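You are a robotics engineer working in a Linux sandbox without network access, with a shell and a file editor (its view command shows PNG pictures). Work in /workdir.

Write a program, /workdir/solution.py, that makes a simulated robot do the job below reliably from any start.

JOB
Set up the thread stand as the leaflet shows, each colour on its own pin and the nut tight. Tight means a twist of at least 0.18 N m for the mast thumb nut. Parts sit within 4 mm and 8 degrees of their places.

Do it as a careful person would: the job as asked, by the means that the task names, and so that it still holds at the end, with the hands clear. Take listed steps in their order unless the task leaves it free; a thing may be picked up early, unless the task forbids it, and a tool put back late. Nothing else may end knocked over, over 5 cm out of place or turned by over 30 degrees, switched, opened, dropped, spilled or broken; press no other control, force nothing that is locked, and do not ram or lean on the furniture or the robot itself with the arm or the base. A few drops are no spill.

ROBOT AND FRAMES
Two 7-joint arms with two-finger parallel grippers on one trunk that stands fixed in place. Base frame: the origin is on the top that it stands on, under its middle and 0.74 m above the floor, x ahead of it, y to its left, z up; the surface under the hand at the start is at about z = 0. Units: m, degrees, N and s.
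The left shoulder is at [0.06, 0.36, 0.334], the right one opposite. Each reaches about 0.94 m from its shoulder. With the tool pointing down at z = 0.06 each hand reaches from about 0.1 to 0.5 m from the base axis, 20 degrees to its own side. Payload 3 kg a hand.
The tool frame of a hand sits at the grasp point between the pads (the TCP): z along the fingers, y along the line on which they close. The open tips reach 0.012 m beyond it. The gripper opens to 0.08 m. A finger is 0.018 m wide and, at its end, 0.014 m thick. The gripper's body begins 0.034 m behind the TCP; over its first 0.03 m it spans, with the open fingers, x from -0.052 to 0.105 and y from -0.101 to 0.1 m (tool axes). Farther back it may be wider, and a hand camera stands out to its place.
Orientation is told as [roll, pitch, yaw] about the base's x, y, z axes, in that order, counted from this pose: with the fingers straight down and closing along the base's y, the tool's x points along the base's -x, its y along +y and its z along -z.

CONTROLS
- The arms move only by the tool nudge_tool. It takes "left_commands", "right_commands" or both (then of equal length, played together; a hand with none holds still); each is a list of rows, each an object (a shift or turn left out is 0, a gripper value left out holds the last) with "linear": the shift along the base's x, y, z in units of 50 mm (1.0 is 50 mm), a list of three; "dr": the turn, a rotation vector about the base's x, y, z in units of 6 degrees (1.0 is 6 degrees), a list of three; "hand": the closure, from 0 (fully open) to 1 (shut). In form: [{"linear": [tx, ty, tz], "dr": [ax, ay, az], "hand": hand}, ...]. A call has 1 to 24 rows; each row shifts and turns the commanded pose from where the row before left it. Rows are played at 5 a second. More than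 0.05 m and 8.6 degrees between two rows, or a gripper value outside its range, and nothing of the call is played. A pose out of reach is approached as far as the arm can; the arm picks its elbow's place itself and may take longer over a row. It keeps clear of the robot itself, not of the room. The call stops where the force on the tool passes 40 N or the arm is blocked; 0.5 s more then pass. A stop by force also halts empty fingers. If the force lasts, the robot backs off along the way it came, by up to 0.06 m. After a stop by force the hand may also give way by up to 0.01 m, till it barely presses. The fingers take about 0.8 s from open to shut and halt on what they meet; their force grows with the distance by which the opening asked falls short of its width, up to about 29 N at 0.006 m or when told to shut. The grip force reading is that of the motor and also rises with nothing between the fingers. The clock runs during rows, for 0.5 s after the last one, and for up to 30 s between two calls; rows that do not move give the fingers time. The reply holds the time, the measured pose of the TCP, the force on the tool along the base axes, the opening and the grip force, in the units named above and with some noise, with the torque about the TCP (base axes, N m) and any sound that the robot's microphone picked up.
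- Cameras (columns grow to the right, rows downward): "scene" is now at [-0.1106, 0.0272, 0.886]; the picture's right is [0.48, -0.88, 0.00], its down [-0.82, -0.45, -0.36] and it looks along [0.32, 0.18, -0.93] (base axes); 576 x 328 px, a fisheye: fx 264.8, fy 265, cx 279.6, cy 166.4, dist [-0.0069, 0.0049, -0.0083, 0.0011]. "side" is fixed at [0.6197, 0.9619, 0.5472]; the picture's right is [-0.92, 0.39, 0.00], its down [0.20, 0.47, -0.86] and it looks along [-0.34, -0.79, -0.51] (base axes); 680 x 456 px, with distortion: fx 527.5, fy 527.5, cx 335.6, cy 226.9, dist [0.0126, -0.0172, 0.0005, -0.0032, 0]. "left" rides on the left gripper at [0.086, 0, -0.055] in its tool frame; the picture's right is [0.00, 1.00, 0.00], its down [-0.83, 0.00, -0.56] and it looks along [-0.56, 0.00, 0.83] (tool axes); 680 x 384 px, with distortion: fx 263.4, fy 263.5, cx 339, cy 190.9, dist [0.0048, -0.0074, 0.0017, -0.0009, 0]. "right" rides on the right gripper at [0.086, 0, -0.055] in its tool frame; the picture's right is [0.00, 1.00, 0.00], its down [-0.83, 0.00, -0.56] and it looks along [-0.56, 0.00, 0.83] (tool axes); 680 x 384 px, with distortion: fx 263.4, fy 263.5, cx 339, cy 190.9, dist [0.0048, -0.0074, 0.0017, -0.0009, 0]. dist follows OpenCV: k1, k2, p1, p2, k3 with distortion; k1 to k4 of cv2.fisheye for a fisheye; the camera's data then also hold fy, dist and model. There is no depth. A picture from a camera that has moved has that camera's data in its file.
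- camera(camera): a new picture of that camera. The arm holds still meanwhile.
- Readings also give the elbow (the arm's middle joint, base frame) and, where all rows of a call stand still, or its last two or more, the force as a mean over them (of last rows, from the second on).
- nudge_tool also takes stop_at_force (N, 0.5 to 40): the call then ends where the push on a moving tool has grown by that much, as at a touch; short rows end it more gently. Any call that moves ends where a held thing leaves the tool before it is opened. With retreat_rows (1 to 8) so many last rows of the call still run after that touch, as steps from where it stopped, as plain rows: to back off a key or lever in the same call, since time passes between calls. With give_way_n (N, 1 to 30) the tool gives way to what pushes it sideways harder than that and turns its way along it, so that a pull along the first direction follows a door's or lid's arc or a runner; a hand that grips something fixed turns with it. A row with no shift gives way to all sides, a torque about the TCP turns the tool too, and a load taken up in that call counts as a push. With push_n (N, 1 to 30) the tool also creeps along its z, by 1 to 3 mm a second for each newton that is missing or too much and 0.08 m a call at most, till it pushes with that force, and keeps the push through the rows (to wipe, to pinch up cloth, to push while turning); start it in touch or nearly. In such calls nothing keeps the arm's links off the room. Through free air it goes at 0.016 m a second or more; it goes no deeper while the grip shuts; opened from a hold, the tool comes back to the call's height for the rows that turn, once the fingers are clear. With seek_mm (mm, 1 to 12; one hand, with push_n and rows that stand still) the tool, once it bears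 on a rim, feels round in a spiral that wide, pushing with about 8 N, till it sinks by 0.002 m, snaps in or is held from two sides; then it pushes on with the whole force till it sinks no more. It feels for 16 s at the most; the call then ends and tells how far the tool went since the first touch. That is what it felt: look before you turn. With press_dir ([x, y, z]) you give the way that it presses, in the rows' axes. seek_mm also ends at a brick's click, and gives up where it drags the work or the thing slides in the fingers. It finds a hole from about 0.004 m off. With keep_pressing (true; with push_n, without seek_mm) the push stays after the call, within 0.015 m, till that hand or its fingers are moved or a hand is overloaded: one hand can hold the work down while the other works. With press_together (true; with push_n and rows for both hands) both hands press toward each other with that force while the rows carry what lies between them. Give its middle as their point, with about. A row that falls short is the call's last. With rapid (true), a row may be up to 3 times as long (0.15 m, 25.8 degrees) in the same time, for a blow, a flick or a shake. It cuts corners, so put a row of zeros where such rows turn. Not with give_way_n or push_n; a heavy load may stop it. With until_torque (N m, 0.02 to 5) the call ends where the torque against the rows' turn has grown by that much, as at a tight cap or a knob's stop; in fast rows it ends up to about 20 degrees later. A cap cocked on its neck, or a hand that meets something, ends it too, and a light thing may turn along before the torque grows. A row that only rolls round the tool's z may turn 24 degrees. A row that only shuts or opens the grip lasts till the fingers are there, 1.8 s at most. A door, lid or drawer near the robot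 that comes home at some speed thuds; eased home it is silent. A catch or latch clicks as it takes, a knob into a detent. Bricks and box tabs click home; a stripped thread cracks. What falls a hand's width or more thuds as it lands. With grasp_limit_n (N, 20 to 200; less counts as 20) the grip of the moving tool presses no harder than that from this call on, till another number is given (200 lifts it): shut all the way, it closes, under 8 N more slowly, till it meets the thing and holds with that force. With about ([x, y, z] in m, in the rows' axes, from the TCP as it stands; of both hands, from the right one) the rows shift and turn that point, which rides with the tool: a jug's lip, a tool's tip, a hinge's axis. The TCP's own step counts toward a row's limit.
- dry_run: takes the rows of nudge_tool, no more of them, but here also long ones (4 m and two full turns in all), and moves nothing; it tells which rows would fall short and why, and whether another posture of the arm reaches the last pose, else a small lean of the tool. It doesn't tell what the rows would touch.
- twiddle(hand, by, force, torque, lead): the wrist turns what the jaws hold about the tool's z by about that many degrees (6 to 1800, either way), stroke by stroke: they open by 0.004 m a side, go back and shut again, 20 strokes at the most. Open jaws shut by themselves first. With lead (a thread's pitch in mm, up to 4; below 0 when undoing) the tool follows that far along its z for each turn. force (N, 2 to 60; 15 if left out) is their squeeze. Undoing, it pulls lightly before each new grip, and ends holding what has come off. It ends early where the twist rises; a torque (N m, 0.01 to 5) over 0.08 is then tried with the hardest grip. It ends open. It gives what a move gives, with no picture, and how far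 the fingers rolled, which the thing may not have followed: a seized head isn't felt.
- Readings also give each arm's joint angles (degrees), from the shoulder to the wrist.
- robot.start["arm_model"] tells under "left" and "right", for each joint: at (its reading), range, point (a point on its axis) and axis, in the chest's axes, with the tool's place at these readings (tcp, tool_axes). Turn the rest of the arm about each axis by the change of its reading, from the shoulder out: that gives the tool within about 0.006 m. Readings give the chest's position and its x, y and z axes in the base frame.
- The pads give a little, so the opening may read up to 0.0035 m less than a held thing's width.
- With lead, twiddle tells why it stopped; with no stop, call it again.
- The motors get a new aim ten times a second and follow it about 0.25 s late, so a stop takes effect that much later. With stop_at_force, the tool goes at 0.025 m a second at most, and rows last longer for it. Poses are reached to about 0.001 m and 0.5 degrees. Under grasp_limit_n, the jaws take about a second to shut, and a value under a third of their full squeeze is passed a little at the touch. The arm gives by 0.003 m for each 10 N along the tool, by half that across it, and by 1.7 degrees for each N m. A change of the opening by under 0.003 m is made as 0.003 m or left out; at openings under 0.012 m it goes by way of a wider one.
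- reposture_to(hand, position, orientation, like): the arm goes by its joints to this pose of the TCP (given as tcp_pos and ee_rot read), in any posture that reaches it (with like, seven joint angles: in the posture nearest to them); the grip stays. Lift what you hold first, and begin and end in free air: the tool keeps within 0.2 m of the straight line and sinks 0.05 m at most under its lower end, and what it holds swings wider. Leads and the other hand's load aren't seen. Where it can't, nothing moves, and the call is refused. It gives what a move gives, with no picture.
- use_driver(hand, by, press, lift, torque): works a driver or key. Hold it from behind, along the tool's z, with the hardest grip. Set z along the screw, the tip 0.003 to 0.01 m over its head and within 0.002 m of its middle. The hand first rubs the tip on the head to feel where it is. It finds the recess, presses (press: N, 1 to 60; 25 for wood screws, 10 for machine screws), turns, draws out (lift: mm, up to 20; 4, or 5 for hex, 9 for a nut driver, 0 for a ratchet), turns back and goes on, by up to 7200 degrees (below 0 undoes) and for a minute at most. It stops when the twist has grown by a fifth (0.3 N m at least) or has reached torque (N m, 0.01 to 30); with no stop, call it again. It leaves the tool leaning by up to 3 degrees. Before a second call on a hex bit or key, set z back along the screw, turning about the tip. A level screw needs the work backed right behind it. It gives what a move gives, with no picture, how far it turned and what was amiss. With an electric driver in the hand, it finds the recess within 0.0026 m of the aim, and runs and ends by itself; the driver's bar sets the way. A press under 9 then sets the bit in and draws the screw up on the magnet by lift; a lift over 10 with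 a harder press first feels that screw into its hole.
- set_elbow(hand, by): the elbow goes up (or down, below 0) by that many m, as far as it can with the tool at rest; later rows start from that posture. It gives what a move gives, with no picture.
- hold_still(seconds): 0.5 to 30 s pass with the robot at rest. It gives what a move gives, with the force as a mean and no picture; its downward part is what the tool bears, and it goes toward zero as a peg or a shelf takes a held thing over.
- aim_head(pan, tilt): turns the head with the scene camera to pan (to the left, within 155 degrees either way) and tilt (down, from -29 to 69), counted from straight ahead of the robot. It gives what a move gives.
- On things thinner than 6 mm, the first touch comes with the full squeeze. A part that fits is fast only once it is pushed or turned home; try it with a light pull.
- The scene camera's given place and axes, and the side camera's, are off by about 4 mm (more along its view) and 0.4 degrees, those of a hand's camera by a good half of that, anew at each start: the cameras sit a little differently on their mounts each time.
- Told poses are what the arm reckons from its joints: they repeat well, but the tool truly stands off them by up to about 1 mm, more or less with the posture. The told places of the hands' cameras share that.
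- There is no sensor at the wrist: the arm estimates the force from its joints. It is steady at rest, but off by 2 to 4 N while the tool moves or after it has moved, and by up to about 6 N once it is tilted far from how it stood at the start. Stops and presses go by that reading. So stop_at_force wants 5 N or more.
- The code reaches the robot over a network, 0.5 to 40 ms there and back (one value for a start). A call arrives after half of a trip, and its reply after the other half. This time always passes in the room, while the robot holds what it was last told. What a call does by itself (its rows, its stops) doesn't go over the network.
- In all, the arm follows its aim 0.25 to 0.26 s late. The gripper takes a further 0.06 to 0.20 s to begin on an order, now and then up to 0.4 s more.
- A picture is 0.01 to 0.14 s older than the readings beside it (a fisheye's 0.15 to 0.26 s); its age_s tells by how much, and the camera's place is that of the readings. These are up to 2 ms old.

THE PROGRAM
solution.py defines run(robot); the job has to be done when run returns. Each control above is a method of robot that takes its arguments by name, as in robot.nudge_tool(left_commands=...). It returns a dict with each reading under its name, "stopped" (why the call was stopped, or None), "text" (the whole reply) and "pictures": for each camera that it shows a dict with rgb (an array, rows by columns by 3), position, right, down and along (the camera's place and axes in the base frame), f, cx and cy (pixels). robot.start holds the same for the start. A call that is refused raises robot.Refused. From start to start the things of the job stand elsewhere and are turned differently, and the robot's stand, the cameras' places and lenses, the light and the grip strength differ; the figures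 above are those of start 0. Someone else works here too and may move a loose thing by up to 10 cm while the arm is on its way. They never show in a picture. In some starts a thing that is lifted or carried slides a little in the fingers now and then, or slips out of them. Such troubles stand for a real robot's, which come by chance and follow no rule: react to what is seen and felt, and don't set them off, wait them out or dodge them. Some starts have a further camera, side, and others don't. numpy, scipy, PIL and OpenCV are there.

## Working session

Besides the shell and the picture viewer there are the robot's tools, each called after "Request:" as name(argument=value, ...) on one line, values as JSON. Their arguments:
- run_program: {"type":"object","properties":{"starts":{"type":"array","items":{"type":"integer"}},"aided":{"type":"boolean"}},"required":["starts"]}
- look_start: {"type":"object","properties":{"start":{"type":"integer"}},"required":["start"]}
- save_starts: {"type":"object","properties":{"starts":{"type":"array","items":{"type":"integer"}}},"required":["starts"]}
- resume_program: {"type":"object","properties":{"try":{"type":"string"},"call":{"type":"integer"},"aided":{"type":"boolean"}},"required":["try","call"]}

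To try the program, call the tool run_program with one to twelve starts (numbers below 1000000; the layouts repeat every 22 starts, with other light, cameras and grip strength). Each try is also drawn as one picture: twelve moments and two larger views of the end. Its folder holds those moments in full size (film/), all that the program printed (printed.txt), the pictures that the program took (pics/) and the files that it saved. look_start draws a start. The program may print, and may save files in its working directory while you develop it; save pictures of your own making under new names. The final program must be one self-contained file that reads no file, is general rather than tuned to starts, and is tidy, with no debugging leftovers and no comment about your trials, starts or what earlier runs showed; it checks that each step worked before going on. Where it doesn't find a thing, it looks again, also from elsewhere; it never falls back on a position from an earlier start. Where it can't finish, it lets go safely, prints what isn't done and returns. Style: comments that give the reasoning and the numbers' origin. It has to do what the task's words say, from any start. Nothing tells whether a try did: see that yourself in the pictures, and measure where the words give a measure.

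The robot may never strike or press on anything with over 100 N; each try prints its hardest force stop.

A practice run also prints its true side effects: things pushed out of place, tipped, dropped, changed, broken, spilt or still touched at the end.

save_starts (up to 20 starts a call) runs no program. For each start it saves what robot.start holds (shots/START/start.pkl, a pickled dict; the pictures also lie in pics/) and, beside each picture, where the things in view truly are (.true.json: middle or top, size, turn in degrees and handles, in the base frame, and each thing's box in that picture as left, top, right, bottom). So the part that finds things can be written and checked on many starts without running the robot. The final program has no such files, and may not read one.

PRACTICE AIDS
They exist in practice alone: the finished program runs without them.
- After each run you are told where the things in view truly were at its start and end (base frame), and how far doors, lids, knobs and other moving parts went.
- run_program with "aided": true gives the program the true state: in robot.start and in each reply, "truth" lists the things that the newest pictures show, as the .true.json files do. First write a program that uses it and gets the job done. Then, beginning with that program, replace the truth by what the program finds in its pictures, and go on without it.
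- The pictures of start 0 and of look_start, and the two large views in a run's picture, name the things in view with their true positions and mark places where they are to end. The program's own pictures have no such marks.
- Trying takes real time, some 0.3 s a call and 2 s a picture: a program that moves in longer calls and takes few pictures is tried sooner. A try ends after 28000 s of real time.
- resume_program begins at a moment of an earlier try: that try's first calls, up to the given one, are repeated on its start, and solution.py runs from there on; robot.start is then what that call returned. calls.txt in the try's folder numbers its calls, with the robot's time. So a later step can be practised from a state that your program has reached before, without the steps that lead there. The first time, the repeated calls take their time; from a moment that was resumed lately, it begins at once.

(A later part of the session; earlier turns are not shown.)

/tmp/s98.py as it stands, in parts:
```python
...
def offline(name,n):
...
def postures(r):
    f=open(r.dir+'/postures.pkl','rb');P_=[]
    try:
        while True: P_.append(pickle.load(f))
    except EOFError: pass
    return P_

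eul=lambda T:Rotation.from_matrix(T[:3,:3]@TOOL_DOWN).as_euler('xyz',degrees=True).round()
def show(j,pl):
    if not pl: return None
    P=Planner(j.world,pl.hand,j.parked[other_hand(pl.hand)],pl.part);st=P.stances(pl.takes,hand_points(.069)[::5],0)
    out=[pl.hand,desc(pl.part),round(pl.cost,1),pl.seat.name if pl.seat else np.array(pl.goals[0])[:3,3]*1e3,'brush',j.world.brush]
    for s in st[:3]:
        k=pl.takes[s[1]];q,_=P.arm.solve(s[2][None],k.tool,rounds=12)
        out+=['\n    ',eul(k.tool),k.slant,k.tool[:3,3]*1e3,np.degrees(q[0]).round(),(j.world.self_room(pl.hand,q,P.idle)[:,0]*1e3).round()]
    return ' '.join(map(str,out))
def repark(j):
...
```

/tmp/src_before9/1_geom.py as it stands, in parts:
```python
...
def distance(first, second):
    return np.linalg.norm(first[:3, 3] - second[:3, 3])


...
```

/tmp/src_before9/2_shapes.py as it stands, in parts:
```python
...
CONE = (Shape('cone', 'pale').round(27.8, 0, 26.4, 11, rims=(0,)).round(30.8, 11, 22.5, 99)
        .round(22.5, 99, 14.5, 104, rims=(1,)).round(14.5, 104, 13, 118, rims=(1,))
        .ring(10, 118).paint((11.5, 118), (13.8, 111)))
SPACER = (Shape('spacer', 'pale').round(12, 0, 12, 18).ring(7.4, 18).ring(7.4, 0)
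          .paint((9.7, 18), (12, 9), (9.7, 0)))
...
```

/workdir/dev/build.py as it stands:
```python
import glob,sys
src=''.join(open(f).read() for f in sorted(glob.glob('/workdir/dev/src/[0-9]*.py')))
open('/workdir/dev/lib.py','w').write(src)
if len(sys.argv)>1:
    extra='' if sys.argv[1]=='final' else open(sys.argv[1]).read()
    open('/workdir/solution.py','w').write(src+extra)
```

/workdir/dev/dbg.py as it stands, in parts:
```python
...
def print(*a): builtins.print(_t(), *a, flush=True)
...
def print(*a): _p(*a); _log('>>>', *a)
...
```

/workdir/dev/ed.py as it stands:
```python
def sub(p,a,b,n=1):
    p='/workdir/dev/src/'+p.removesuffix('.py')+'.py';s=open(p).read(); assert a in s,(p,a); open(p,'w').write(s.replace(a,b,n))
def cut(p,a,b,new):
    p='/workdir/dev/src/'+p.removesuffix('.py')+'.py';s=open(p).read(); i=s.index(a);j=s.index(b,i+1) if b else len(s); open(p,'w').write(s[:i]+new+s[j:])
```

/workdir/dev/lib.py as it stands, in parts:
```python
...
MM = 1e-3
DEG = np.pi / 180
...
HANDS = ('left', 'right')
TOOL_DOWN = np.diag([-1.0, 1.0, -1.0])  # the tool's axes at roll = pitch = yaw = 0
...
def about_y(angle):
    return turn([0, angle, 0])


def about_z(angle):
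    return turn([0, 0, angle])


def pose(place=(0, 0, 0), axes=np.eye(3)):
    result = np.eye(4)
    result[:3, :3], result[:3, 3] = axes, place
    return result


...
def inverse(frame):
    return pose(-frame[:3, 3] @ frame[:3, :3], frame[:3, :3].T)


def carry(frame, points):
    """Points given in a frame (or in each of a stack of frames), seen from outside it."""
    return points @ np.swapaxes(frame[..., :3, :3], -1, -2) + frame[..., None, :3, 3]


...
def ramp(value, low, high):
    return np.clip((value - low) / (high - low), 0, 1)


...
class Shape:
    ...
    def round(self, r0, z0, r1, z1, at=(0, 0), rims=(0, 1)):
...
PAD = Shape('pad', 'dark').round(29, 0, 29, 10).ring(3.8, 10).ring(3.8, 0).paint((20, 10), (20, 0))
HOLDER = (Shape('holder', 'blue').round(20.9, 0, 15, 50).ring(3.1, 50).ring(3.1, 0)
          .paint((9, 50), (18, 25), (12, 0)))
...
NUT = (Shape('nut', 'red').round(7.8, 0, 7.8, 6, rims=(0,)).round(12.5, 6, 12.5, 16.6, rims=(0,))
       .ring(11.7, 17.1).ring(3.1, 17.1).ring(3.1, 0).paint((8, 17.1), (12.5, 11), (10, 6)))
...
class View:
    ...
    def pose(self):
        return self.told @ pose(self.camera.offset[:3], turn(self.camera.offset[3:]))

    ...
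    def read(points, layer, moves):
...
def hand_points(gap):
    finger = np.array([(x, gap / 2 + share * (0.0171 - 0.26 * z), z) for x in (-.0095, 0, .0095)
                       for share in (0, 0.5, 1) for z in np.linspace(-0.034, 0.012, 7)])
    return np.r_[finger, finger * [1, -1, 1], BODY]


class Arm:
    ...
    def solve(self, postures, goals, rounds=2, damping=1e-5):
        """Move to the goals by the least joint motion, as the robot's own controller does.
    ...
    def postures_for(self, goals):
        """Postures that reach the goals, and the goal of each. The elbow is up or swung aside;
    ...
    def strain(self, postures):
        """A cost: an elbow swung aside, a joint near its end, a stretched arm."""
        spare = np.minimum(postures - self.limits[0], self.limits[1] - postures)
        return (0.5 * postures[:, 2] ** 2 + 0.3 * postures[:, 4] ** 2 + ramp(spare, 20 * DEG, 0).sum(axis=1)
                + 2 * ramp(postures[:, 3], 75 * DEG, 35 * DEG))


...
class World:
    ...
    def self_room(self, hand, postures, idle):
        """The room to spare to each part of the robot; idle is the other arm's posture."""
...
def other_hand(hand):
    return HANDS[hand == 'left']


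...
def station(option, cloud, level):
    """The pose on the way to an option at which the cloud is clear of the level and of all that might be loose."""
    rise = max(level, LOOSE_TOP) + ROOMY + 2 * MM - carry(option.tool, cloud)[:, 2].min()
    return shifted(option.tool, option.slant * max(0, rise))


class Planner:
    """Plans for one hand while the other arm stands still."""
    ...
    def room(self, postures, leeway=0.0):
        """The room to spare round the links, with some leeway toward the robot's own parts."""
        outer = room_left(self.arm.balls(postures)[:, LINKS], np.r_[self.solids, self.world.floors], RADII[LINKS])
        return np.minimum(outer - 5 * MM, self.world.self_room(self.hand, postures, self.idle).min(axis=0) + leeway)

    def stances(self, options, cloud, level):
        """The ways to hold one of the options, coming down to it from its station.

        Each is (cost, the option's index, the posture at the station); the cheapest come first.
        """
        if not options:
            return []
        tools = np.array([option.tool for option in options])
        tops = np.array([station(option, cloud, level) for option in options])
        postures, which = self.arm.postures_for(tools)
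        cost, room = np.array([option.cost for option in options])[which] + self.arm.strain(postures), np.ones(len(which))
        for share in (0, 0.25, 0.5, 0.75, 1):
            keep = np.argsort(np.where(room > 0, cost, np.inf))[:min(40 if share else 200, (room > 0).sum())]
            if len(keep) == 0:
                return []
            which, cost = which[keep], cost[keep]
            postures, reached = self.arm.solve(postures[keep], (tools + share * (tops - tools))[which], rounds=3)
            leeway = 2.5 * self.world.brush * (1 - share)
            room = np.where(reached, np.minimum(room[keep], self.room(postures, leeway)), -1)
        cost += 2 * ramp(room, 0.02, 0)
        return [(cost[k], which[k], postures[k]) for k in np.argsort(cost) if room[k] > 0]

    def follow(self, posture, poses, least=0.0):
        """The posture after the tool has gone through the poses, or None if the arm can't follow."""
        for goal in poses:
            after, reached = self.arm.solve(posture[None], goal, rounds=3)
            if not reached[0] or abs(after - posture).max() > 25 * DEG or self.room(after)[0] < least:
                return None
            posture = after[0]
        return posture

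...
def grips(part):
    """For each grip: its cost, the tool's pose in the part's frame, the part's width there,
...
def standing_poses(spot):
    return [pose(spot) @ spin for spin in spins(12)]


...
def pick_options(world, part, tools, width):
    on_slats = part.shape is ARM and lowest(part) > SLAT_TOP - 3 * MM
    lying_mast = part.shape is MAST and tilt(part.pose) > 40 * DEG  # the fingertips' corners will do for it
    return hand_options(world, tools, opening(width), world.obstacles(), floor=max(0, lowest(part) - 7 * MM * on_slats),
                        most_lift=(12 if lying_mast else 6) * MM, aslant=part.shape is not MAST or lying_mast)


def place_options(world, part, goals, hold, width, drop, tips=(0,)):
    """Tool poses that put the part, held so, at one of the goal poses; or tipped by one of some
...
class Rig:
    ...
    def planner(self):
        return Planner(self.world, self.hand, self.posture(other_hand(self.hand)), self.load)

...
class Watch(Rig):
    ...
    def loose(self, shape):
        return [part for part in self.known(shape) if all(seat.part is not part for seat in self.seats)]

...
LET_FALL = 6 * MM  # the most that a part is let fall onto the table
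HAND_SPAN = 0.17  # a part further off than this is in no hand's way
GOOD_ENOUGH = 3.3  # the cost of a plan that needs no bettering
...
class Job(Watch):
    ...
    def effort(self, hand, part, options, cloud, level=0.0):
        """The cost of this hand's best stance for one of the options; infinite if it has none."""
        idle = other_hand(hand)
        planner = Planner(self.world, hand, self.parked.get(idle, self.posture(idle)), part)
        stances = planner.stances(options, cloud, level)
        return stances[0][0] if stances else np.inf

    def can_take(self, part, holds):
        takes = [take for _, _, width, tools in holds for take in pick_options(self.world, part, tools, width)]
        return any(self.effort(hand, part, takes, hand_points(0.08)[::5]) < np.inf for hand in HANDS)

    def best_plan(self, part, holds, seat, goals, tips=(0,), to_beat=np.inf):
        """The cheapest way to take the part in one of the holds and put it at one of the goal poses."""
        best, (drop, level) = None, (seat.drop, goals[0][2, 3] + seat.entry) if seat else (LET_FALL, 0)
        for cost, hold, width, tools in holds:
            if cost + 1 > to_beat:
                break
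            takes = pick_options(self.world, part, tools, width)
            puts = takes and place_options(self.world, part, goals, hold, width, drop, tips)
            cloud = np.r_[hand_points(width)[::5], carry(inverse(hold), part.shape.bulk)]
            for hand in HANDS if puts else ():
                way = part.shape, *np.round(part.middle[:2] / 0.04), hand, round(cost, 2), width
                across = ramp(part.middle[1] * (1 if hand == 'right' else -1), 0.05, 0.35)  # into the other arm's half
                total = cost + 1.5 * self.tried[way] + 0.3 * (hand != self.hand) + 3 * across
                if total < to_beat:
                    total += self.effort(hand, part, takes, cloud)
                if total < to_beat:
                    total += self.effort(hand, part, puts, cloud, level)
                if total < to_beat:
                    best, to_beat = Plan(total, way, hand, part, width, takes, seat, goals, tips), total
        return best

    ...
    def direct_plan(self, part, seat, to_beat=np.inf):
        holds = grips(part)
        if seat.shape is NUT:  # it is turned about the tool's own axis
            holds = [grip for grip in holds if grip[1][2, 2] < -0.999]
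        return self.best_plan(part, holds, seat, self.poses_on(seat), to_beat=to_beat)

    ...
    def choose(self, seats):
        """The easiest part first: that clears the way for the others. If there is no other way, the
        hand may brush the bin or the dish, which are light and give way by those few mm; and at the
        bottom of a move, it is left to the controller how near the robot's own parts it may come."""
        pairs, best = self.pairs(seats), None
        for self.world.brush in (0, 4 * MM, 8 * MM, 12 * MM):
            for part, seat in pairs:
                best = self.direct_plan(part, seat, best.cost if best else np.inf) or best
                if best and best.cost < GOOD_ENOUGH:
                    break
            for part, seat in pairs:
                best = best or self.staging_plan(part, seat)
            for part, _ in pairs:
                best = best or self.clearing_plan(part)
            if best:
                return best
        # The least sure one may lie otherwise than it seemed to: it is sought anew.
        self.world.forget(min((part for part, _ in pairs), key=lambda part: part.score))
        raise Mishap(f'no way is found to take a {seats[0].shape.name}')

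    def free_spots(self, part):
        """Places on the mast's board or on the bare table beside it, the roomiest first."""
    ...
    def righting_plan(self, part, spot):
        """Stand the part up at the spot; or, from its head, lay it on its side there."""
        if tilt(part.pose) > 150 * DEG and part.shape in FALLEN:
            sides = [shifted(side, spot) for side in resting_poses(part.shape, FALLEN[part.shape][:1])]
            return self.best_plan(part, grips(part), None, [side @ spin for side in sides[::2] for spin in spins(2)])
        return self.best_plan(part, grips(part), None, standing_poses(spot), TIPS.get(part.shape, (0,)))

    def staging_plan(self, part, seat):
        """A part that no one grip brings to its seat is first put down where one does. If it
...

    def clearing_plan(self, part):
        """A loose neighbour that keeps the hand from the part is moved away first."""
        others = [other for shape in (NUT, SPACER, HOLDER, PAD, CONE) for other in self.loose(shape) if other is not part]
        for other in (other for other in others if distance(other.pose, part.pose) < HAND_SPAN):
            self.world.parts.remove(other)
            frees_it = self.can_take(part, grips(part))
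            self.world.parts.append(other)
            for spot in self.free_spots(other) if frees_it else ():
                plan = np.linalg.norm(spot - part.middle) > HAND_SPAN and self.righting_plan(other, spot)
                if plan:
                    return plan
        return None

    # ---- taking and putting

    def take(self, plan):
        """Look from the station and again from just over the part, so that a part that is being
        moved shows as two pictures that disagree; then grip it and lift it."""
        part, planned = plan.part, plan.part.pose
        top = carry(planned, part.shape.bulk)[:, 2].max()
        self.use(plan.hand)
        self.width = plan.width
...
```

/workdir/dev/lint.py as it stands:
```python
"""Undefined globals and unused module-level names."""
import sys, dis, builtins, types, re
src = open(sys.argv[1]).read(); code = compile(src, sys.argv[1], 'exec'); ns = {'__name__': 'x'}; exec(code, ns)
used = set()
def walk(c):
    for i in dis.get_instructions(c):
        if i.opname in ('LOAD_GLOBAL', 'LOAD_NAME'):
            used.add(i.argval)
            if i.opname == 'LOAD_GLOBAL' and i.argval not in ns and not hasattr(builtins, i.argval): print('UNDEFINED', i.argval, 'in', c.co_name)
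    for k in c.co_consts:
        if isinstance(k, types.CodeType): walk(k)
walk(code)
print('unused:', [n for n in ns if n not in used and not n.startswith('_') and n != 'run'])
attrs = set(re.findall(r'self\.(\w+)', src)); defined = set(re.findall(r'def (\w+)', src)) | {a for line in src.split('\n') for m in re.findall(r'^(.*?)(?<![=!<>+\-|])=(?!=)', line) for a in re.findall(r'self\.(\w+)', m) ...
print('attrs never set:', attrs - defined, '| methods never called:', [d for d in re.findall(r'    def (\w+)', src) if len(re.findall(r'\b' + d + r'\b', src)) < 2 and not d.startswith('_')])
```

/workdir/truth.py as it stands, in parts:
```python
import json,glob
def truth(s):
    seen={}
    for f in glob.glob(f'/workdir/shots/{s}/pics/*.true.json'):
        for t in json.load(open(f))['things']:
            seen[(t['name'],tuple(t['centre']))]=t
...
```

```bash
cd /workdir/dev; export OMP_NUM_THREADS=1
cp /tmp/s98.py offl.py
cat > /tmp/a.py <<'EOF'
exec(open('/tmp/s98.py').read())
r,j=offline('032_start106',43);w=j.world;repark(j)
p=j.loose(PAD)[0]
w.parts=[x for x in w.parts if not(x.shape is HOLDER and abs(x.pose[0,3]-.33)<.01) and x.shape is not NUT]
h='left';pl=Planner(w,h,j.parked[other_hand(h)],p)
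for l,y in ((-32,180),(-32,190),(-26,180),(45,0),(45,10),(32,20)):
    hold=pose(np.array([np.sign(l)*12,0,14])*MM,about_y(l*DEG)@TOOL_DOWN)
    tool=p.pose@pose(axes=about_z(y*DEG))@hold
    os=pick_options(w,p,[tool],.058);print(l,y,len(os))
    for o in os:
        top=station(o,hand_points(.069),0)
        q,_=pl.arm.postures_for(o.tool[None])
        if not len(q): print('  ',h,'no posture');continue
        q=q[[pl.room(q).argmax()]];s=''
        for sh in (0,.25,.5,.75,1):
            q,ok=pl.arm.solve(q,o.tool+sh*(top-o.tool),rounds=3);s+=f' {int(ok[0])} {(w.self_room(h,q,pl.idle)[1:,0]*1e3).round()} {pl.room(q)[0]*1e3:.0f};'
        print('  ',o.slant,s,np.degrees(q[0]).round())
EOF
PYTHONPATH=$PYTHONPATH:. python3 /tmp/a.py
```

```text
park left [440. 560. 280.] [-29. -29.  55. 144.  28.  57.   6.]
park right [ 460. -640.  280.] [  3.  -8. -38. 134.  -6.  52. -30.]
-32 180 3
   [0. 0. 1.]  1 [ 12. 136.  19.] 10; 1 [  0. 123.  23.] 0; 1 [ -8. 114.  27.] -8; 1 [-12.  93.  32.] -12; 1 [-12.  72.  36.] -12; [-49.  67. -46.  55.  11.  76. 101.]
   [0.2 0.  1. ]  1 [ 12. 136.  19.] 10; 1 [  7. 118.  31.] 7; 1 [  6. 104.  44.] -0; 1 [10. 83. 52.] 5; 1 [18. 58. 52.] 18; [-51.  70. -45.  46.  12.  82. 104.]
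   [0.6 0.  1. ]  1 [ 12. 136.  19.] 10; 1 [ 17. 112.  44.] 0; 1 [28. 92. 52.] 1; 1 [42. 74. 52.] 9; 0 [52. 65. 52.] 26; [-63.  86. -39.   6.  10. 102. 110.]
-32 190 3
   [0. 0. 1.]  1 [ 16. 155.  11.] 10; 1 [  4. 143.  15.] 4; 1 [ -6. 132.  19.] -6; 1 [-11. 110.  24.] -11; 1 [-11.  90.  28.] -11; [-44.  62. -47.  67.  10.  65.  93.]
   [0.2 0.  1. ]  1 [ 16. 155.  11.] 10; 1 [ 11. 140.  23.] 11; 1 [  9. 128.  36.] 9; 1 [ 12. 104.  49.] 12; 1 [20. 82. 52.] 20; [-43.  63. -47.  64.  10.  68.  95.]
   [0.6 0.1 1. ]  1 [ 16. 155.  11.] 10; 1 [ 21. 136.  36.] 21; 1 [ 31. 121.  52.] 17; 1 [ 47. 100.  52.] 15; 1 [66. 81. 52.] 25; [-42.  66. -46.  58.  10.  73.  99.]
-26 180 3
   [0. 0. 1.]  1 [ -4. 143.  17.] -4; 1 [-17. 132.  21.] -17; 1 [-25. 117.  25.] -25; 1 [-29.  95.  30.] -29; 1 [-27.  75.  35.] -27; [-50.  64. -44.  59.  13.  73.  99.]
   [0.2 0.  1. ]  1 [ -4. 143.  17.] -4; 1 [-11. 128.  28.] -11; 1 [-14. 112.  39.] -14; 1 [-11.  86.  50.] -11; 1 [-4. 63. 52.] -4; [-51.  66. -43.  54.  14.  77. 101.]
   [0.5 0.  1. ]  1 [ -4. 143.  17.] -4; 1 [ -3. 122.  38.] -3; 1 [  3. 104.  52.] 0; 1 [14. 74. 52.] 14; 1 [30. 48. 52.] 30; [-53.  71. -41.  41.  14.  83. 105.]
45 0 3
   left no posture
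   left no posture
   left no posture
45 10 0
32 20 3
   [0. 0. 1.]  1 [ -6. 177.  -8.] -8; 1 [-20. 165.  -4.] -20; 1 [-29. 150.   2.] -29; 1 [-33. 129.  15.] -33; 1 [-33. 108.  20.] -33; [-61.  49. -17.  76. -23.  57. -80.]
   [0.2 0.1 1. ]  1 [ -6. 177.  -8.] -8; 1 [-13. 164.   3.] -13; 1 [-14. 148.  13.] -14; 1 [-10. 127.  37.] -10; 1 [ -2. 109.  52.] -2; [-59.  48. -17.  76. -23.  59. -78.]
   [0.6 0.2 1. ]  1 [ -6. 177.  -8.] -8; 1 [ -2. 162.  12.] -2; 1 [  9. 148.  35.] 9; 1 [ 25. 129.  52.] 25; 1 [ 46. 114.  52.] 33; [-55.  49. -16.  74. -23.  62. -75.]
```

```bash
cd /workdir/dev; export OMP_NUM_THREADS=1; python3 - <<'EOF'
from ed import *
cut('9b_job','    def clearing_plan(','    # ---- taking and putting','''    def clearing_plan(self, part, seat):
        """If it is loose neighbours that keep the hand from the part, the nearest is moved away."""
        others = [other for shape in (NUT, SPACER, HOLDER, PAD, CONE) for other in self.loose(shape)
                  if other is not part and distance(other.pose, part.pose) < HAND_SPAN]
        everything, self.world.parts = self.world.parts, [known for known in self.world.parts if known not in others]
        would_help = others and (self.direct_plan(part, seat) or self.staging_plan(part, seat))
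        self.world.parts = everything
        for other in sorted(others, key=lambda other: distance(other.pose, part.pose)) if would_help else ():
            for spot in self.free_spots(other):
                plan = np.linalg.norm(spot - part.middle) > HAND_SPAN + 0.02 and self.righting_plan(other, spot)
                if plan:
                    return plan
        return None

''')
sub('9b_job','''            for part, seat in pairs:
                best = best or self.staging_plan(part, seat)
            for part, _ in pairs:
                best = best or self.clearing_plan(part)
''','''            for detour, (part, seat) in product((self.staging_plan, self.clearing_plan), pairs):
                best = best or detour(part, seat)
''')
EOF
head -30 src/1_geom.py; grep -n "class Part" -A22 src/2_shapes.py
```

```text
"""Set up the thread stand as its leaflet shows.

The parts are known shapes. The hand cameras find them by matching those shapes
to the edges in the pictures; a model of the arms and of the workplace chooses
grips and paths that touch nothing else. Every part is looked at before it is
taken, in the hand before it is put on, and again after the hand has let go.

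Lengths are in m and angles in rad, except in the drawings of the parts (mm)
and where a name or a comment says degrees. A pose is a 4 x 4 matrix.
"""
import re
from collections import Counter, namedtuple
from copy import copy

import cv2
import numpy as np
from scipy.optimize import linear_sum_assignment
from scipy.sparse.csgraph import dijkstra
from scipy.spatial.distance import cdist
from scipy.spatial.transform import Rotation

MM = 1e-3
DEG = np.pi / 180
UP = np.array([0.0, 0.0, 1.0])
HANDS = ('left', 'right')
TOOL_DOWN = np.diag([-1.0, 1.0, -1.0])  # the tool's axes at roll = pitch = yaw = 0


# ------------------------------------------------------------------ geometry

156:class Part:
157-    def __init__(self, shape, frame):
158-        self.shape, self.pose = shape, frame
159-        self.score = 0.0  # how well the last pictures bore it out
160-        self.tints = []  # a cone's thread, as each picture showed it
161-
162-    @property
163-    def middle(self):
164-        return self.pose[:3, 3] + self.pose[:3, 2] * self.shape.height / 2
165-
166-    def solids(self):
167-        return placed(self.shape.solids, self.pose)
168-
169-
170-def solids_of(parts):
171-    return np.concatenate([NO_SOLIDS] + [part.solids() for part in parts])
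172-
173-
174-def finger_solids(gap):
175-    """In the tool's frame: 14 mm thick at the tips, 26 mm at the palm; 1 mm is added round them."""
176-    finger = box([-0.011, gap / 2 - MM, -0.06], [0.011, 0.1, 0.013])
177-    finger[6] = np.array([0, 1, 0.26, -gap / 2 - 0.0185]) / np.hypot(1, 0.26)
178-    return np.array([finger, finger * [1, -1, 1, 1]])
```

```bash
cd /workdir/dev; export OMP_NUM_THREADS=1; python3 - <<'EOF'
from ed import *
sub('1_geom','from copy import copy\n','from copy import copy\nfrom itertools import product\n')
EOF
python3 build.py; python3 lint.py lib.py; cat > /tmp/a.py <<'EOF'
exec(open('/tmp/s98.py').read())
r,j=offline('032_start106',43);w=j.world;repark(j)
for _ in range(5):
    t=time.time();pl=j.choose([s for s in j.steps[0] if not s.part]);print(show(j,pl),time.time()-t)
    if pl.seat: break
    pl.part.pose=np.array(pl.goals[0])
EOF
PYTHONPATH=$PYTHONPATH:. python3 /tmp/a.py; cat fake.py
```

```text
unused: ['heading']
attrs never set: set() | methods never called: []
park left [440. 560. 280.] [-29. -29.  55. 144.  28.  57.   6.]
park right [ 460. -640.  280.] [  3.  -8. -38. 134.  -6.  52. -30.]
left pad [ 184.  -384.     8.1] tilt 0.0 yaw 0.1 13.7 pad for khaki brush 0.004 
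     [-0. 32. 30.] [0.2 0.1 1. ] [ 194.4 -378.    25.3] [-49.  66. -35.  78.  -0.  38. -94.] [334.  11. 200.  -6.] 
     [-0. 32. 20.] [0.2 0.1 1. ] [ 195.2 -379.9   25.3] [-50.  69. -35.  71.   0.  47. -86.] [339.  10. 177.  -8.] 
     [-0. 32. 30.] [0.5 0.3 1. ] [ 194.4 -378.    25.3] [-49.  66. -35.  78.   0.  38. -94.] [335.  11. 200.  -6.] 30.189157724380493
"""Kinematic stand-in for the robot + perfect perception: tests planning only."""
from tools import *
import lib
from truth import truth
SH={s.name:s for s in (BASE,MAST,ARM,PAD,HOLDER,CONE,SPACER,NUT)}
class _P(pickle.Pickler):
    def persistent_id(s,o): return o.name if isinstance(o,Shape) and o.name in SH else None
class _U(pickle.Unpickler):
    def persistent_load(s,i): return SH[i]
    def find_class(s,m,n): return super().find_class('fake' if m=='__main__' else m,n)
def dump(o,f): _P(open(f,'wb')).dump(o)
def load(f): return _U(open(f,'rb')).load()
class Fake:
    class Refused(Exception): pass
    def __init__(s,n):
        s.start=pickle.load(open(f'/workdir/shots/{n}/start.pkl','rb'));s.w=World(s.start);s.r=dict(s.start);s.log=[]
        s.q={h:np.radians(s.r[h+'_joint angles'])*s.w.arms[h].signs for h in HANDS};s.nsw=0;s.calls=0
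    def tool(s,h): return pose(s.r[h+'_tcp_pos'],Rotation.from_euler('xyz',s.r[h+'_ee_rot'],degrees=True).as_matrix()@TOOL_DOWN)
    def put(s,h,T):
        s.r=dict(s.r);s.r['stopped']=None;s.r[h+'_tcp_pos']=T[:3,3];s.r[h+'_ee_rot']=Rotation.from_matrix(T[:3,:3]@TOOL_DOWN).as_euler('xyz',degrees=True)
        s.r[h+'_joint angles']=np.degrees(s.q[h]*s.w.arms[h].signs);s.calls+=1;return s.r
    def nudge_tool(s,**k):
        h='left' if 'left_commands' in k else 'right';T=s.tool(h);rows=k[h+'_commands'];assert len(rows)<=24
        for r in rows:
            d=np.array(r.get('linear',[0,0,0]))*.05;w=np.array(r.get('dr',[0,0,0]))*6*DEG
            assert np.linalg.norm(d)<=.05 and (np.linalg.norm(w)<8.6*DEG or 'push_n' in k),r
            T=pose(T[:3,3]+d,turn(w)@T[:3,:3]);q,ok=s.w.arms[h].solve(s.q[h][None],T,rounds=4);s.q[h]=q[0]
            if not ok[0] and np.linalg.norm(s.w.arms[h].tools(q)[0][:3,3]-T[:3,3])>.002: print('   !! unreachable',h,T[:3,3]*1e3,np.degrees(q[0]))
            if 'hand' in r: s.r=dict(s.r);s.r[h+'_finger_gap']=.08*(1-r['hand']) if r['hand']<1 else s.width
        if 'push_n' in k: T=shifted(T,-UP*.004)
        return s.put(h,T)
    def hold_still(s,seconds): return s.r
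    def twiddle(s,**k): return dict(s.r,stopped='rose to the torque')
    def dry_run(s,**k): return {'text':'ok'}
    def reposture_to(s,hand,position,orientation,like):
        s.q[hand]=np.radians(like)*s.w.arms[hand].signs;s.nsw+=1;return s.put(hand,s.w.arms[hand].tools(s.q[hand][None])[0])
class FJ(Job):
    def __init__(s,n):
        super().__init__(Fake(n));s.n=n;s.lay=[Part(SH[a],p) for a,p in pickle.load(open(f'/tmp/lay{n%22}.pkl','rb')) if a!='mast']
        m=[t for t in truth(n%22) if 'mast' in t['name']][0];s.lay.append(Part(MAST,pose([*m['centre'][:2],.008],about_z(m['yaw']*DEG))))
        for p in s.lay:
            p.score=1
            if tilt(p.pose)<14*DEG: p.pose=levelled(p.pose)
        s.line=''
    def look(s):
        class V: tool=s.tool;camera=s.cameras[s.hand];screens=np.zeros((0,18,4))
        return V()
    def find(s,shape,views,area=None):
        if not s.known(shape): s.world.parts+=[p for p in s.lay if p.shape is shape]
        for p in s.known(shape): p.pose=shifted(p.pose,-UP*min(0,room_left(carry(p.pose[None],p.shape.bulk),s.world.floors)[0]))
    def calibrate(s,a,v): [(s.use(h),s.views_round(s.known(BASE)[0].middle,a)) for h in (s.hand,other_hand(s.hand))]
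    def find_mast(s,v):
        m=s.lay[-1];s.use('right');s.views_round(m.middle,.28);s.world.parts.append(m);s.world.furnish(m)
    def watch(s,v): pass
    def track(s,a,b): pass
    def look_at_load(s): return s.look()
    def sits(s,a,b): return True
    def choose(s,seats):
        if seats[0].shape in (NUT,PAD) and not hasattr(s,'d'+seats[0].shape.name): setattr(s,'d'+seats[0].shape.name,1);dump(s,f'/tmp/st{s.n}{seats[0].shape.name}.pkl')
        try: return super().choose(seats)
        except Mishap as e:
            for p,seat in s.pairs(seats):
                print('   NOWAY',desc(p),'rel mast',(p.pose[:2,3]-s.world.rest.pose[:2,3])*1e3)
                pickle.dump((s.world,s.parked,p,seat),open(f'/tmp/noway{s.n}{p.shape.name[:3]}.pkl','wb'))
                p.pose=pose([*s.free_spots(p)[0]]);return super().choose(seats)
    def take(s,plan):
        s.robot.width=plan.width;t=time.process_time();n=s.robot.nsw
        super().take(plan)
        s.line+=f" {plan.part.shape.name[:3]}{'' if plan.seat else '*'}{plan.hand[0].upper()}{plan.cost:.1f}"+(f"/{(180-tilt(s.hold)/DEG):.0f}" if tilt(s.hold)<177*DEG else '')
lib.settle=lambda *a,**k:(1,1);lib.support=lambda *a,**k:(1,1)
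import builtins
lib.print=lambda t:None if t.endswith('is on.') else builtins.print('  ',t)
if __name__=='__main__':
  for n in map(int,sys.argv[1:]):
    t=time.process_time();j=FJ(n)
    try: j.do();j.park()
    except (Mishap,Unfinished) as e: print('  FAIL',e)
    print(n,j.line,'| swings',j.robot.nsw,'calls',j.robot.calls,f'{time.process_time()-t:.0f}s',flush=True)
```

```bash
cd /workdir/dev; export OMP_NUM_THREADS=1; cat > /tmp/a.py <<'EOF'
exec(open('/tmp/s98.py').read())
r,j=offline('032_start106',43);w=j.world;repark(j)
p=j.loose(PAD)[0];seat=[s for s in j.steps[0] if not s.part][0]
w.parts=[x for x in w.parts if x is p or distance(x.pose,p.pose)>HAND_SPAN]
print(j.can_take(p,grips(p)))
for cost,hold,width,tools in grips(p):
    op=pick_options(w,p,tools,width)
    cloud=np.r_[hand_points(width)[::5], carry(inverse(hold), p.shape.bulk)]
    for h in HANDS:
        pl=Planner(w,h,j.parked[other_hand(h)],p);st=pl.stances(op,cloud,0)
        if st:
            k=op[st[0][1]]
            print('   ',h,len(st),round(st[0][0],1),eul(k.tool),k.slant,k.tool[:3,3]*1e3)
            for s in j.free_spots(p):
                puts=place_options(w,p,standing_poses(s),hold,width,LET_FALL);print('       ',s*1e3,len(puts),j.effort(h,p,puts,cloud))
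EOF
PYTHONPATH=$PYTHONPATH:. python3 /tmp/a.py
```

```text
park left [440. 560. 280.] [-29. -29.  55. 144.  28.  57.   6.]
park right [ 460. -640.  280.] [  3.  -8. -38. 134.  -6.  52. -30.]
False
```

```bash
cd /workdir/dev; export OMP_NUM_THREADS=1; python3 - <<'EOF'
from ed import *
cut('6_room','''        postures, which = self.arm.postures_for(tools)
''','    def follow(','''        postures, which = self.arm.postures_for(tools)
        costs, found = np.array([option.cost for option in options])[which] + self.arm.strain(postures), []
        for batch in np.array_split(np.argsort(costs), len(costs) // 50 + 1):
            room = np.ones(len(batch))
            for share in (0, 0.25, 0.5, 0.75, 1):
                if len(batch):
                    goals = (tools + share * (tops - tools))[which[batch]]
                    postures[batch], reached = self.arm.solve(postures[batch], goals, rounds=3 if share else 0)
                    room = np.minimum(room, self.room(postures[batch], leeway=2.5 * self.world.brush * (1 - share)))
                    batch, room = batch[reached & (room > 0)], room[reached & (room > 0)]
            found += zip(costs[batch] + 2 * ramp(room, 0.02, 0), which[batch], postures[batch])
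            if len(found) >= enough:
                break
        return sorted(found, key=lambda stance: stance[0])

''')
sub('6_room','def stances(self, options, cloud, level):','def stances(self, options, cloud, level, enough=40):')
sub('9b_job','stances = planner.stances(options, cloud, level)','stances = planner.stances(options, cloud, level, enough=1)')
EOF
python3 build.py; python3 lint.py lib.py; cat > /tmp/a.py <<'EOF'
exec(open('/tmp/s98.py').read())
r,j=offline('032_start106',43);w=j.world;repark(j)
for _ in range(5):
    t=time.time();pl=j.choose([s for s in j.steps[0] if not s.part]);print(show(j,pl),time.time()-t)
    if pl.seat: break
    pl.part.pose=np.array(pl.goals[0])
EOF
PYTHONPATH=$PYTHONPATH:. python3 /tmp/a.py
```

```text
unused: ['heading']
attrs never set: set() | methods never called: []
park left [440. 560. 280.] [-29. -29.  55. 144.  28.  57.   6.]
park right [ 460. -640.  280.] [  3.  -8. -38. 134.  -6.  52. -30.]
left pad [ 184.  -384.     8.1] tilt 0.0 yaw 0.1 17.6 pad for khaki brush 0 
     [   0.  -26. -170.] [0.5 0.1 1. ] [ 195.8 -381.9   25. ] [-51.  73. -40.  63.  15.  56.  94.] [349.   0. 159.  10.] 7.249196529388428
```

```bash
cd /workdir/dev; export OMP_NUM_THREADS=1; python3 - <<'EOF'
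from ed import *
sub('9b_job','''hand, round(cost, 2), width
''','''hand, round(cost, 2), hold[0, 2] > 0, width
                if self.tried[way] > 1 + self.world.brush / BRUSH:  # other means come before a third try
                    continue
''')
sub('9b_job','for self.world.brush in (0, 4 * MM, 8 * MM, 12 * MM):','for self.world.brush in np.arange(4) * BRUSH:')
sub('9b_job','''HAND_SPAN =''','''BRUSH = 4 * MM  # the step by which the room asked for is lessened, where there is no other way
HAND_SPAN =''')
EOF
python3 build.py; python3 lint.py lib.py; ls /tmp/lay*.pkl | wc -l; (timeout 560 python3 fake.py 0 1 2 3 4 5 6 7 8 9 10 > /tmp/f1.txt 2>&1 & timeout 560 python3 fake.py 11 12 13 14 15 16 17 19 20 21 18 > /tmp/f2.txt 2>&1; wait); cat /tmp/f1.txt /tmp/f2.txt | cut -c1-260
```

```text
unused: ['heading']
attrs never set: set() | methods never called: []
22
0  padR3.2 padR2.8 padR3.4 padL5.9/10 holR2.7/10 holR1.7 holL2.6 holR8.8/10 masR3.5 conL4.8 conL6.1/20 conR7.3 conL8.2/45 guiL3.8 spaR2.8 guiL7.0/10 nutL5.5 | swings 192 calls 462 109s
   Once more: the right arm finds no way there.
1  padR3.6 padL3.6 padL8.0/20 padR8.7/45 holR1.7 holR2.3 holR1.8 holR4.5 masR3.5 conL4.3 conL4.6 conR6.8 conL9.8/60 guiL4.5/10 spaR3.7/10 guiL7.6/20 nut*R5.7/10 nutR2.4 | swings 180 calls 458 107s
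2  padL4.5 padL4.7 padL7.9/20 padR8.7/45 holR2.7/10 holR2.3 holR2.4 holR9.3/10 masR3.5 conL4.2 conL4.3 conR4.9 conR7.3/20 guiL5.6/20 spaR8.0/32 guiL7.6/20 nutL6.7 | swings 172 calls 440 123s
   !! unreachable right [ 379.8 -246.5   71.2] [-43.7  10.3  59.8 168.2  11.7   5.4  85.9]
3  padR3.8 padL4.7 padR8.0/45 padR9.7/45 holR1.8 holR2.5 holR3.5/10 holR6.7/10 masR3.5 conL4.2 conL4.6 conR6.0 conR6.3 guiL5.6/20 spaR4.2/10 guiL7.6/20 nut*R14.1/88 nut*R10.4/60 nutR2.7 | swings 203 calls 496 141s
11  padR3.6 padL4.2 padL6.0 padR8.0/32 holR1.7 holR2.0 holR2.3 holR4.0 masR3.5 conL4.2 conL4.3 conL6.4/20 conR6.7 guiL6.6/20 spaR4.0/10 guiL8.3/20 nutL4.9 | swings 168 calls 437 118s
12  padR3.4 padL3.7 padL5.7 padL8.7/20 holR2.0 holR2.1 holR1.8 holR4.4 masR3.5 conL4.3 conL4.1 conL7.8/45 conR9.5/26 guiL4.8/10 spaR3.1 guiL7.6/20 nutL4.1 | swings 180 calls 447 117s
13  padR3.3 padL3.8 padL4.3 padR8.4/45 holR2.0 holR1.7 holR1.8 holR6.7/10 masR3.5 conL4.6 conL4.5 conL5.7/20 conL7.2/32 guiL4.6/10 spaL4.5 guiL7.3/20 nutL5.5 | swings 163 calls 432 114s
14  padR5.1/10 padR6.4/26 padR7.3/32 padR7.8/45 holR3.0/10 holR3.2/10 holR3.1 holR3.6/10 masR3.8 conR4.1 conL4.2 conL3.9 conL5.8/20 guiL4.4/10 spaR2.9 guiL6.9/10 nut*R5.5/10 nutR2.9 | swings 179 calls 455 138s
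```

```bash
cd /workdir/dev; export OMP_NUM_THREADS=1; timeout 500 python3 -m cProfile -o /tmp/prof fake.py 5 | cut -c1-260; python3 - <<'EOF'
import pstats
pstats.Stats('/tmp/prof').sort_stats('cumtime').print_stats(22)
EOF
```

```text
Sat Jan  2 00:28:54 2027    /tmp/prof

         1803782 function calls (1787316 primitive calls) in 2.975 seconds

   Ordered by: cumulative time
   List reduced from 2670 to 22 due to restriction <22>

   ncalls  tottime  percall  cumtime  percall filename:lineno(function)
    516/1    0.005    0.000    2.976    2.976 {built-in method builtins.exec}
        1    0.000    0.000    2.976    2.976 fake.py:1(<module>)
        1    0.000    0.000    2.358    2.358 /workdir/dev/lib.py:2099(do)
        1    0.000    0.000    2.357    2.357 /workdir/dev/lib.py:1599(survey)
       33    0.001    0.000    2.332    0.071 /workdir/dev/lib.py:1426(go_to_any)
       33    0.001    0.000    2.269    0.069 /workdir/dev/lib.py:1399(approach)
       33    0.001    0.000    2.268    0.069 /workdir/dev/lib.py:1410(try_approach)
       11    0.000    0.000    1.981    0.180 /workdir/dev/lib.py:1510(views_from)
       33    0.010    0.000    1.755    0.053 /workdir/dev/lib.py:1025(stances)
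      415    0.005    0.000    1.235    0.003 /workdir/dev/lib.py:1020(room)
        1    0.000    0.000    1.143    1.143 /workdir/dev/lib.py:1532(overviews_by_both)
        6    0.000    0.000    1.143    0.190 /workdir/dev/lib.py:1521(overview)
        2    0.000    0.000    0.950    0.475 fake.py:51(calibrate)
     1101    0.339    0.000    0.922    0.001 /workdir/dev/lib.py:890(room_left)
        5    0.000    0.000    0.904    0.181 /workdir/dev/lib.py:1539(views_round)
      415    0.017    0.000    0.819    0.002 /workdir/dev/lib.py:961(self_room)
      245    0.078    0.000    0.742    0.003 /workdir/dev/lib.py:807(solve)
    641/2    0.003    0.000    0.608    0.304 <frozen importlib._bootstrap>:1349(_find_and_load)
    639/2    0.002    0.000    0.608    0.304 <frozen importlib._bootstrap>:1304(_find_and_load_unlocked)
    612/2    0.002    0.000    0.608    0.304 <frozen importlib._bootstrap>:911(_load_unlocked)
    495/2    0.001    0.000    0.608    0.304 <frozen importlib._bootstrap_external>:1017(exec_module)
   1507/6    0.002    0.000    0.607    0.101 <frozen importlib._bootstrap>:480(_call_with_frames_removed)

Traceback (most recent call last):
  File "fake.py", line 76, in <module>
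    try: j.do();j.park()
         ~~~~^^
  File "/workdir/dev/lib.py", line 2102, in do
    self.do_step(seats)
    ~~~~~~~~~~~~^^^^^^^
  File "/workdir/dev/lib.py", line 2088, in do_step
    plan = self.choose(wanting)
  File "fake.py", line 59, in choose
    if seats[0].shape in (NUT,PAD) and not hasattr(s,'d'+seats[0].shape.name): setattr(s,'d'+seats[0].shape.name,1);dump(s,f'/tmp/st{s.n}{seats[0].shape.name}.pkl')
                                                                                                                    ~~~~^^^^^^^^^^^^^^^^^^^^^^^^^^^^^^^^^^^^^^^^^^^^
  File "fake.py", line 11, in dump
    def dump(o,f): _P(open(f,'wb')).dump(o)
                   ~~~~~~~~~~~~~~~~~~~~~^^^
_pickle.PicklingError: Can't pickle <class '__main__.FJ'>: attribute lookup FJ on __main__ failed
```

```bash
cd /workdir/dev; export OMP_NUM_THREADS=1; sed -i "/not hasattr(s,'d'+/d" fake.py; timeout 500 python3 -m cProfile -o /tmp/prof fake.py 5 | cut -c1-260; python3 - <<'EOF' | grep -v "^$" | cut -c1-130
import pstats
pstats.Stats('/tmp/prof').sort_stats('cumtime').print_stats('lib.py',16)
EOF
```

```text
5  padR3.3 padL3.8 padL4.3 padL7.2/20 holR2.0 holR2.7/10 holR2.3 holR7.4/10 masR3.5 conL5.5 conL5.6/20 conL6.1/20 conL8.3/45 guiL4.6/10 spaR3.8/10 guiL7.6/20 nutL4.4 | swings 165 calls 433 128s
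Sat Jan  2 00:31:14 2027    /tmp/prof
         34728407 function calls (34711775 primitive calls) in 131.992 seconds
   Ordered by: cumulative time
   List reduced from 2723 to 2228 due to restriction <'lib.py'>
   List reduced from 2228 to 16 due to restriction <16>
   ncalls  tottime  percall  cumtime  percall filename:lineno(function)
        1    0.000    0.000  131.289  131.289 /workdir/dev/lib.py:2099(do)
        8    0.001    0.000  128.606   16.076 /workdir/dev/lib.py:2077(do_step)
       17    0.006    0.000  119.406    7.024 /workdir/dev/lib.py:1788(choose)
       30    0.001    0.000  119.399    3.980 /workdir/dev/lib.py:1774(direct_plan)
       30    0.052    0.002  119.050    3.968 /workdir/dev/lib.py:1748(best_plan)
   174409   32.546    0.000   72.820    0.000 /workdir/dev/lib.py:890(room_left)
      986    2.953    0.003   64.257    0.065 /workdir/dev/lib.py:1217(hand_options)
      792    0.236    0.000   60.363    0.076 /workdir/dev/lib.py:1025(stances)
      718    0.010    0.000   55.751    0.078 /workdir/dev/lib.py:1737(effort)
     6036    3.877    0.001   41.344    0.007 /workdir/dev/lib.py:807(solve)
      369    0.049    0.000   36.755    0.100 /workdir/dev/lib.py:1252(place_options)
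      792    0.223    0.000   34.262    0.043 /workdir/dev/lib.py:827(postures_for)
      617    0.007    0.000   27.893    0.045 /workdir/dev/lib.py:1245(pick_options)
     4583    0.068    0.000   20.543    0.004 /workdir/dev/lib.py:1020(room)
    34724    4.251    0.000   19.914    0.001 /workdir/dev/lib.py:36(turn_of)
```

```bash
cd /workdir/dev; export OMP_NUM_THREADS=1; sed -n 30,60p src/1_geom.py; python3 build.py dbg.py
```

```text
# ------------------------------------------------------------------ geometry

def turn(vector):
    return Rotation.from_rotvec(vector).as_matrix()


def turn_of(matrix):
    return Rotation.from_matrix(matrix).as_rotvec()


def about_y(angle):
    return turn([0, angle, 0])


def about_z(angle):
    return turn([0, 0, angle])


def pose(place=(0, 0, 0), axes=np.eye(3)):
    result = np.eye(4)
    result[:3, :3], result[:3, 3] = axes, place
    return result


def shifted(frame, shift):
    return pose(frame[:3, 3] + shift, frame[:3, :3])


def inverse(frame):
    return pose(-frame[:3, 3] @ frame[:3, :3], frame[:3, :3].T)
```

Request:
run_program(starts=[128,120])

```text
start 128: the program ran to its end; ended at 1394 s after 546 calls; force stops 0; side effects: none; picture: runs/035_start128/film.png
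truly, at the start (base frame, m): thread stand base middle [0.29, -0.046, 0.045], turned -92.0 degrees; cone pad middle [0.108, -0.205, 0.005], turned 56.0 degrees; cone holder middle [0.358, -0.2, 0.033], turned 5.0 degrees; overlock cone middle [0.391, 0.139, 0.067], turned 166.0 degrees; cone pad middle [0.209, -0.217, 0.013], turned -70.0 degrees; cone holder middle [0.377, -0.294, 0.033], turned -30.0 degrees; overlock cone middle [0.108, 0.222, 0.059], turned 152.0 degrees; cone pad middle [0.185, -0.384, 0.013], turned -144.0 degrees; cone holder middle [0.332, -0.398, 0.033], turned 33.0 degrees; overlock cone middle [0.087, 0.118, 0.059], turned -94.0 degrees; cone pad middle [0.29, -0.212, 0.013], turned -90.0 degrees; cone holder middle [0.44, -0.4, 0.033], turned 126.0 degrees; overlock cone middle [0.322, 0.245, 0.067], turned 173.0 degrees; square mast middle [0.433, -0.345, 0.118], turned -90.0 degrees; thread guide arm middle [0.27, 0.31, 0.018], turned 0.0 degrees; thread guide arm middle [0.27, 0.36, 0.018], turned 0.0 degrees
truly, at the end (base frame, m): thread stand base middle [0.29, -0.047, 0.045], turned -93.0 degrees; cone pad middle [0.35, 0.009, 0.019], turned 94.0 degrees; cone holder middle [0.358, -0.2, 0.033], turned 5.0 degrees; overlock cone middle [0.391, 0.139, 0.067], turned 166.0 degrees; cone pad middle [0.229, -0.102, 0.019], turned -53.0 degrees; cone holder middle [0.377, -0.294, 0.033], turned -30.0 degrees; overlock cone middle [0.108, 0.222, 0.059], turned 152.0 degrees; cone pad middle [0.157, -0.392, 0.011], turned -128.0 degrees; cone holder middle [0.332, -0.398, 0.033], turned 33.0 degrees; overlock cone middle [0.087, 0.118, 0.059], turned -94.0 degrees; cone pad middle [0.234, 0.014, 0.019], turned -84.0 degrees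; cone holder middle [0.44, -0.4, 0.033], turned 126.0 degrees; overlock cone middle [0.322, 0.245, 0.067], turned 173.0 degrees; square mast middle [0.433, -0.345, 0.118], turned -90.0 degrees; thread guide arm middle [0.27, 0.31, 0.018], turned 0.0 degrees; thread guide arm middle [0.27, 0.36, 0.018], turned 0.0 degrees
[ 119.6   60 c94 p28] survey 18 parts
[ 306.3  108 c163 p42] The pad for green has met the rim of its seat.
[ 314.2  109 c169 p43] The pad for green has met the rim of its seat.
[ 321.9  109 c175 p44] The pad for green has met the rim of its seat.
[ 329.2  109 c181 p45] The pad for green has met the rim of its seat.
[ 336.6  109 c187 p46] The pad for green has met the rim of its seat.
[ 344.2  109 c193 p47] The pad for green has met the rim of its seat.
[ 387.4  116 c216 p51] Once more: the jaws did not get hold of a pad.
[ 396.9  124 c219 p52] Once more: things have changed round a pad.
[ 456.6  180 c239 p52] Once more: the right arm finds no way there.
[ 500.8  235 c249 p52] Once more: the right arm finds no way there.
[ 562.6  292 c269 p52] Once more: the left arm finds no way there.
[ 620.8  349 c288 p52] Once more: the right arm finds no way there.
[ 676.7  405 c305 p52] Once more: the left arm finds no way there.
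[ 734.2  460 c323 p52] Once more: the right arm finds no way there.
[ 791.2  517 c339 p52] Once more: the left arm finds no way there.
[ 837.4  571 c351 p52] Once more: the left arm finds no way there.
[ 885.2  872 c362 p52] Once more: the left arm finds no way there.
[ 918.5 1150 c365 p52] Once more: the left arm finds no way there.
[ 956.5 1433 c372 p52] Once more: the left arm finds no way there.
[1001.4 1742 c381 p52] Once more: the left arm finds no way there.
[1044.3 2019 c390 p52] Once more: the left arm finds no way there.
[1087.8 2276 c399 p52] Once more: the left arm finds no way there.
[1126.1 2532 c404 p52] Once more: the left arm finds no way there.
[1165.0 2794 c409 p52] Once more: the left arm finds no way there.
[1206.8 3096 c417 p52] Once more: the left arm finds no way there.
[1319.7 3544 c443 p55] Once more: the left arm finds no way there.
[1350.5 3692 c444 p55] Once more: the left arm finds no way there.
[1381.2 3849 c445 p55] Once more: the left arm finds no way there.
[1381.2 3849 c445 p55] Stopping: the tries are used up.
[1394.3 3850 c453 p55] Not done: pad for khaki, holder for black, holder for white, holder for green, holder for khaki, mast, black cone, white cone, green cone, khaki cone, lower guide arm, spacer, upper guide arm, nut, tightening the nut.
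[1394.3 3850 c453 p55] END

start 120: the program ran to its end; ended at 1319 s after 657 calls; force stops 1, the hardest at 40 N; side effects: none; picture: runs/035_start120/film.png
truly, at the start (base frame, m): thread stand base middle [0.267, -0.055, 0.045], turned 180.0 degrees; cone pad middle [0.253, -0.212, 0.013], turned -90.0 degrees; cone holder middle [0.42, -0.21, 0.033], turned -90.0 degrees; overlock cone middle [0.378, 0.104, 0.067], turned 142.0 degrees; cone pad middle [0.217, -0.298, 0.013], turned 128.0 degrees; cone holder middle [0.415, -0.29, 0.033], turned -90.0 degrees; overlock cone middle [0.257, 0.24, 0.067], turned -156.0 degrees; cone pad middle [0.253, -0.388, 0.013], turned -90.0 degrees; cone holder middle [0.398, -0.375, 0.033], turned -117.0 degrees; overlock cone middle [0.089, 0.167, 0.059], turned 68.0 degrees; cone pad middle [0.337, -0.254, 0.013], turned -40.0 degrees; cone holder middle [0.485, -0.26, 0.033], turned -90.0 degrees; overlock cone middle [0.482, 0.201, 0.067], turned 22.0 degrees; square mast middle [0.483, -0.345, 0.118], turned -90.0 degrees; thread guide arm middle [0.32, 0.31, 0.018], turned 0.0 degrees; thread guide arm middle [0.32, 0.36, 0.018], turned 0.0 degrees
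truly, at the end (base frame, m): thread stand base middle [0.267, -0.055, 0.045], turned 180.0 degrees; cone pad middle [0.325, 0.004, 0.019], turned -82.0 degrees; cone holder middle [0.209, 0.004, 0.049], turned -41.0 degrees; overlock cone middle [0.325, -0.114, 0.083], turned 122.0 degrees; cone pad middle [0.325, -0.113, 0.019], turned 166.0 degrees; cone holder middle [0.325, 0.004, 0.049], turned -68.0 degrees; overlock cone middle [0.209, -0.113, 0.083], turned 67.0 degrees; cone pad middle [0.208, -0.112, 0.019], turned -13.0 degrees; cone holder middle [0.209, -0.113, 0.049], turned 111.0 degrees; overlock cone middle [0.325, 0.003, 0.083], turned -73.0 degrees; cone pad middle [0.209, 0.003, 0.019], turned 16.0 degrees; cone holder middle [0.325, -0.114, 0.049], turned -61.0 degrees; overlock cone middle [0.209, 0.003, 0.083], turned 12.0 degrees; square mast middle [0.267, -0.055, 0.124], turned -45.0 degrees; thread guide arm middle [0.266, -0.055, 0.193], turned -135.0 degrees; thread guide arm middle [0.266, -0.055, 0.217], turned -45.0 degrees
[ 108.6   62 c91 p28] survey 18 parts
[ 507.2  127 c274 p65] Once more: things have changed round a holder.
[ 648.3  151 c344 p77] Once more: the cone has slipped out of the fingers.
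[1319.2  217 c619 p123] The thread stand is set up, and its nut is tight.
[1319.2  217 c619 p123] END
```

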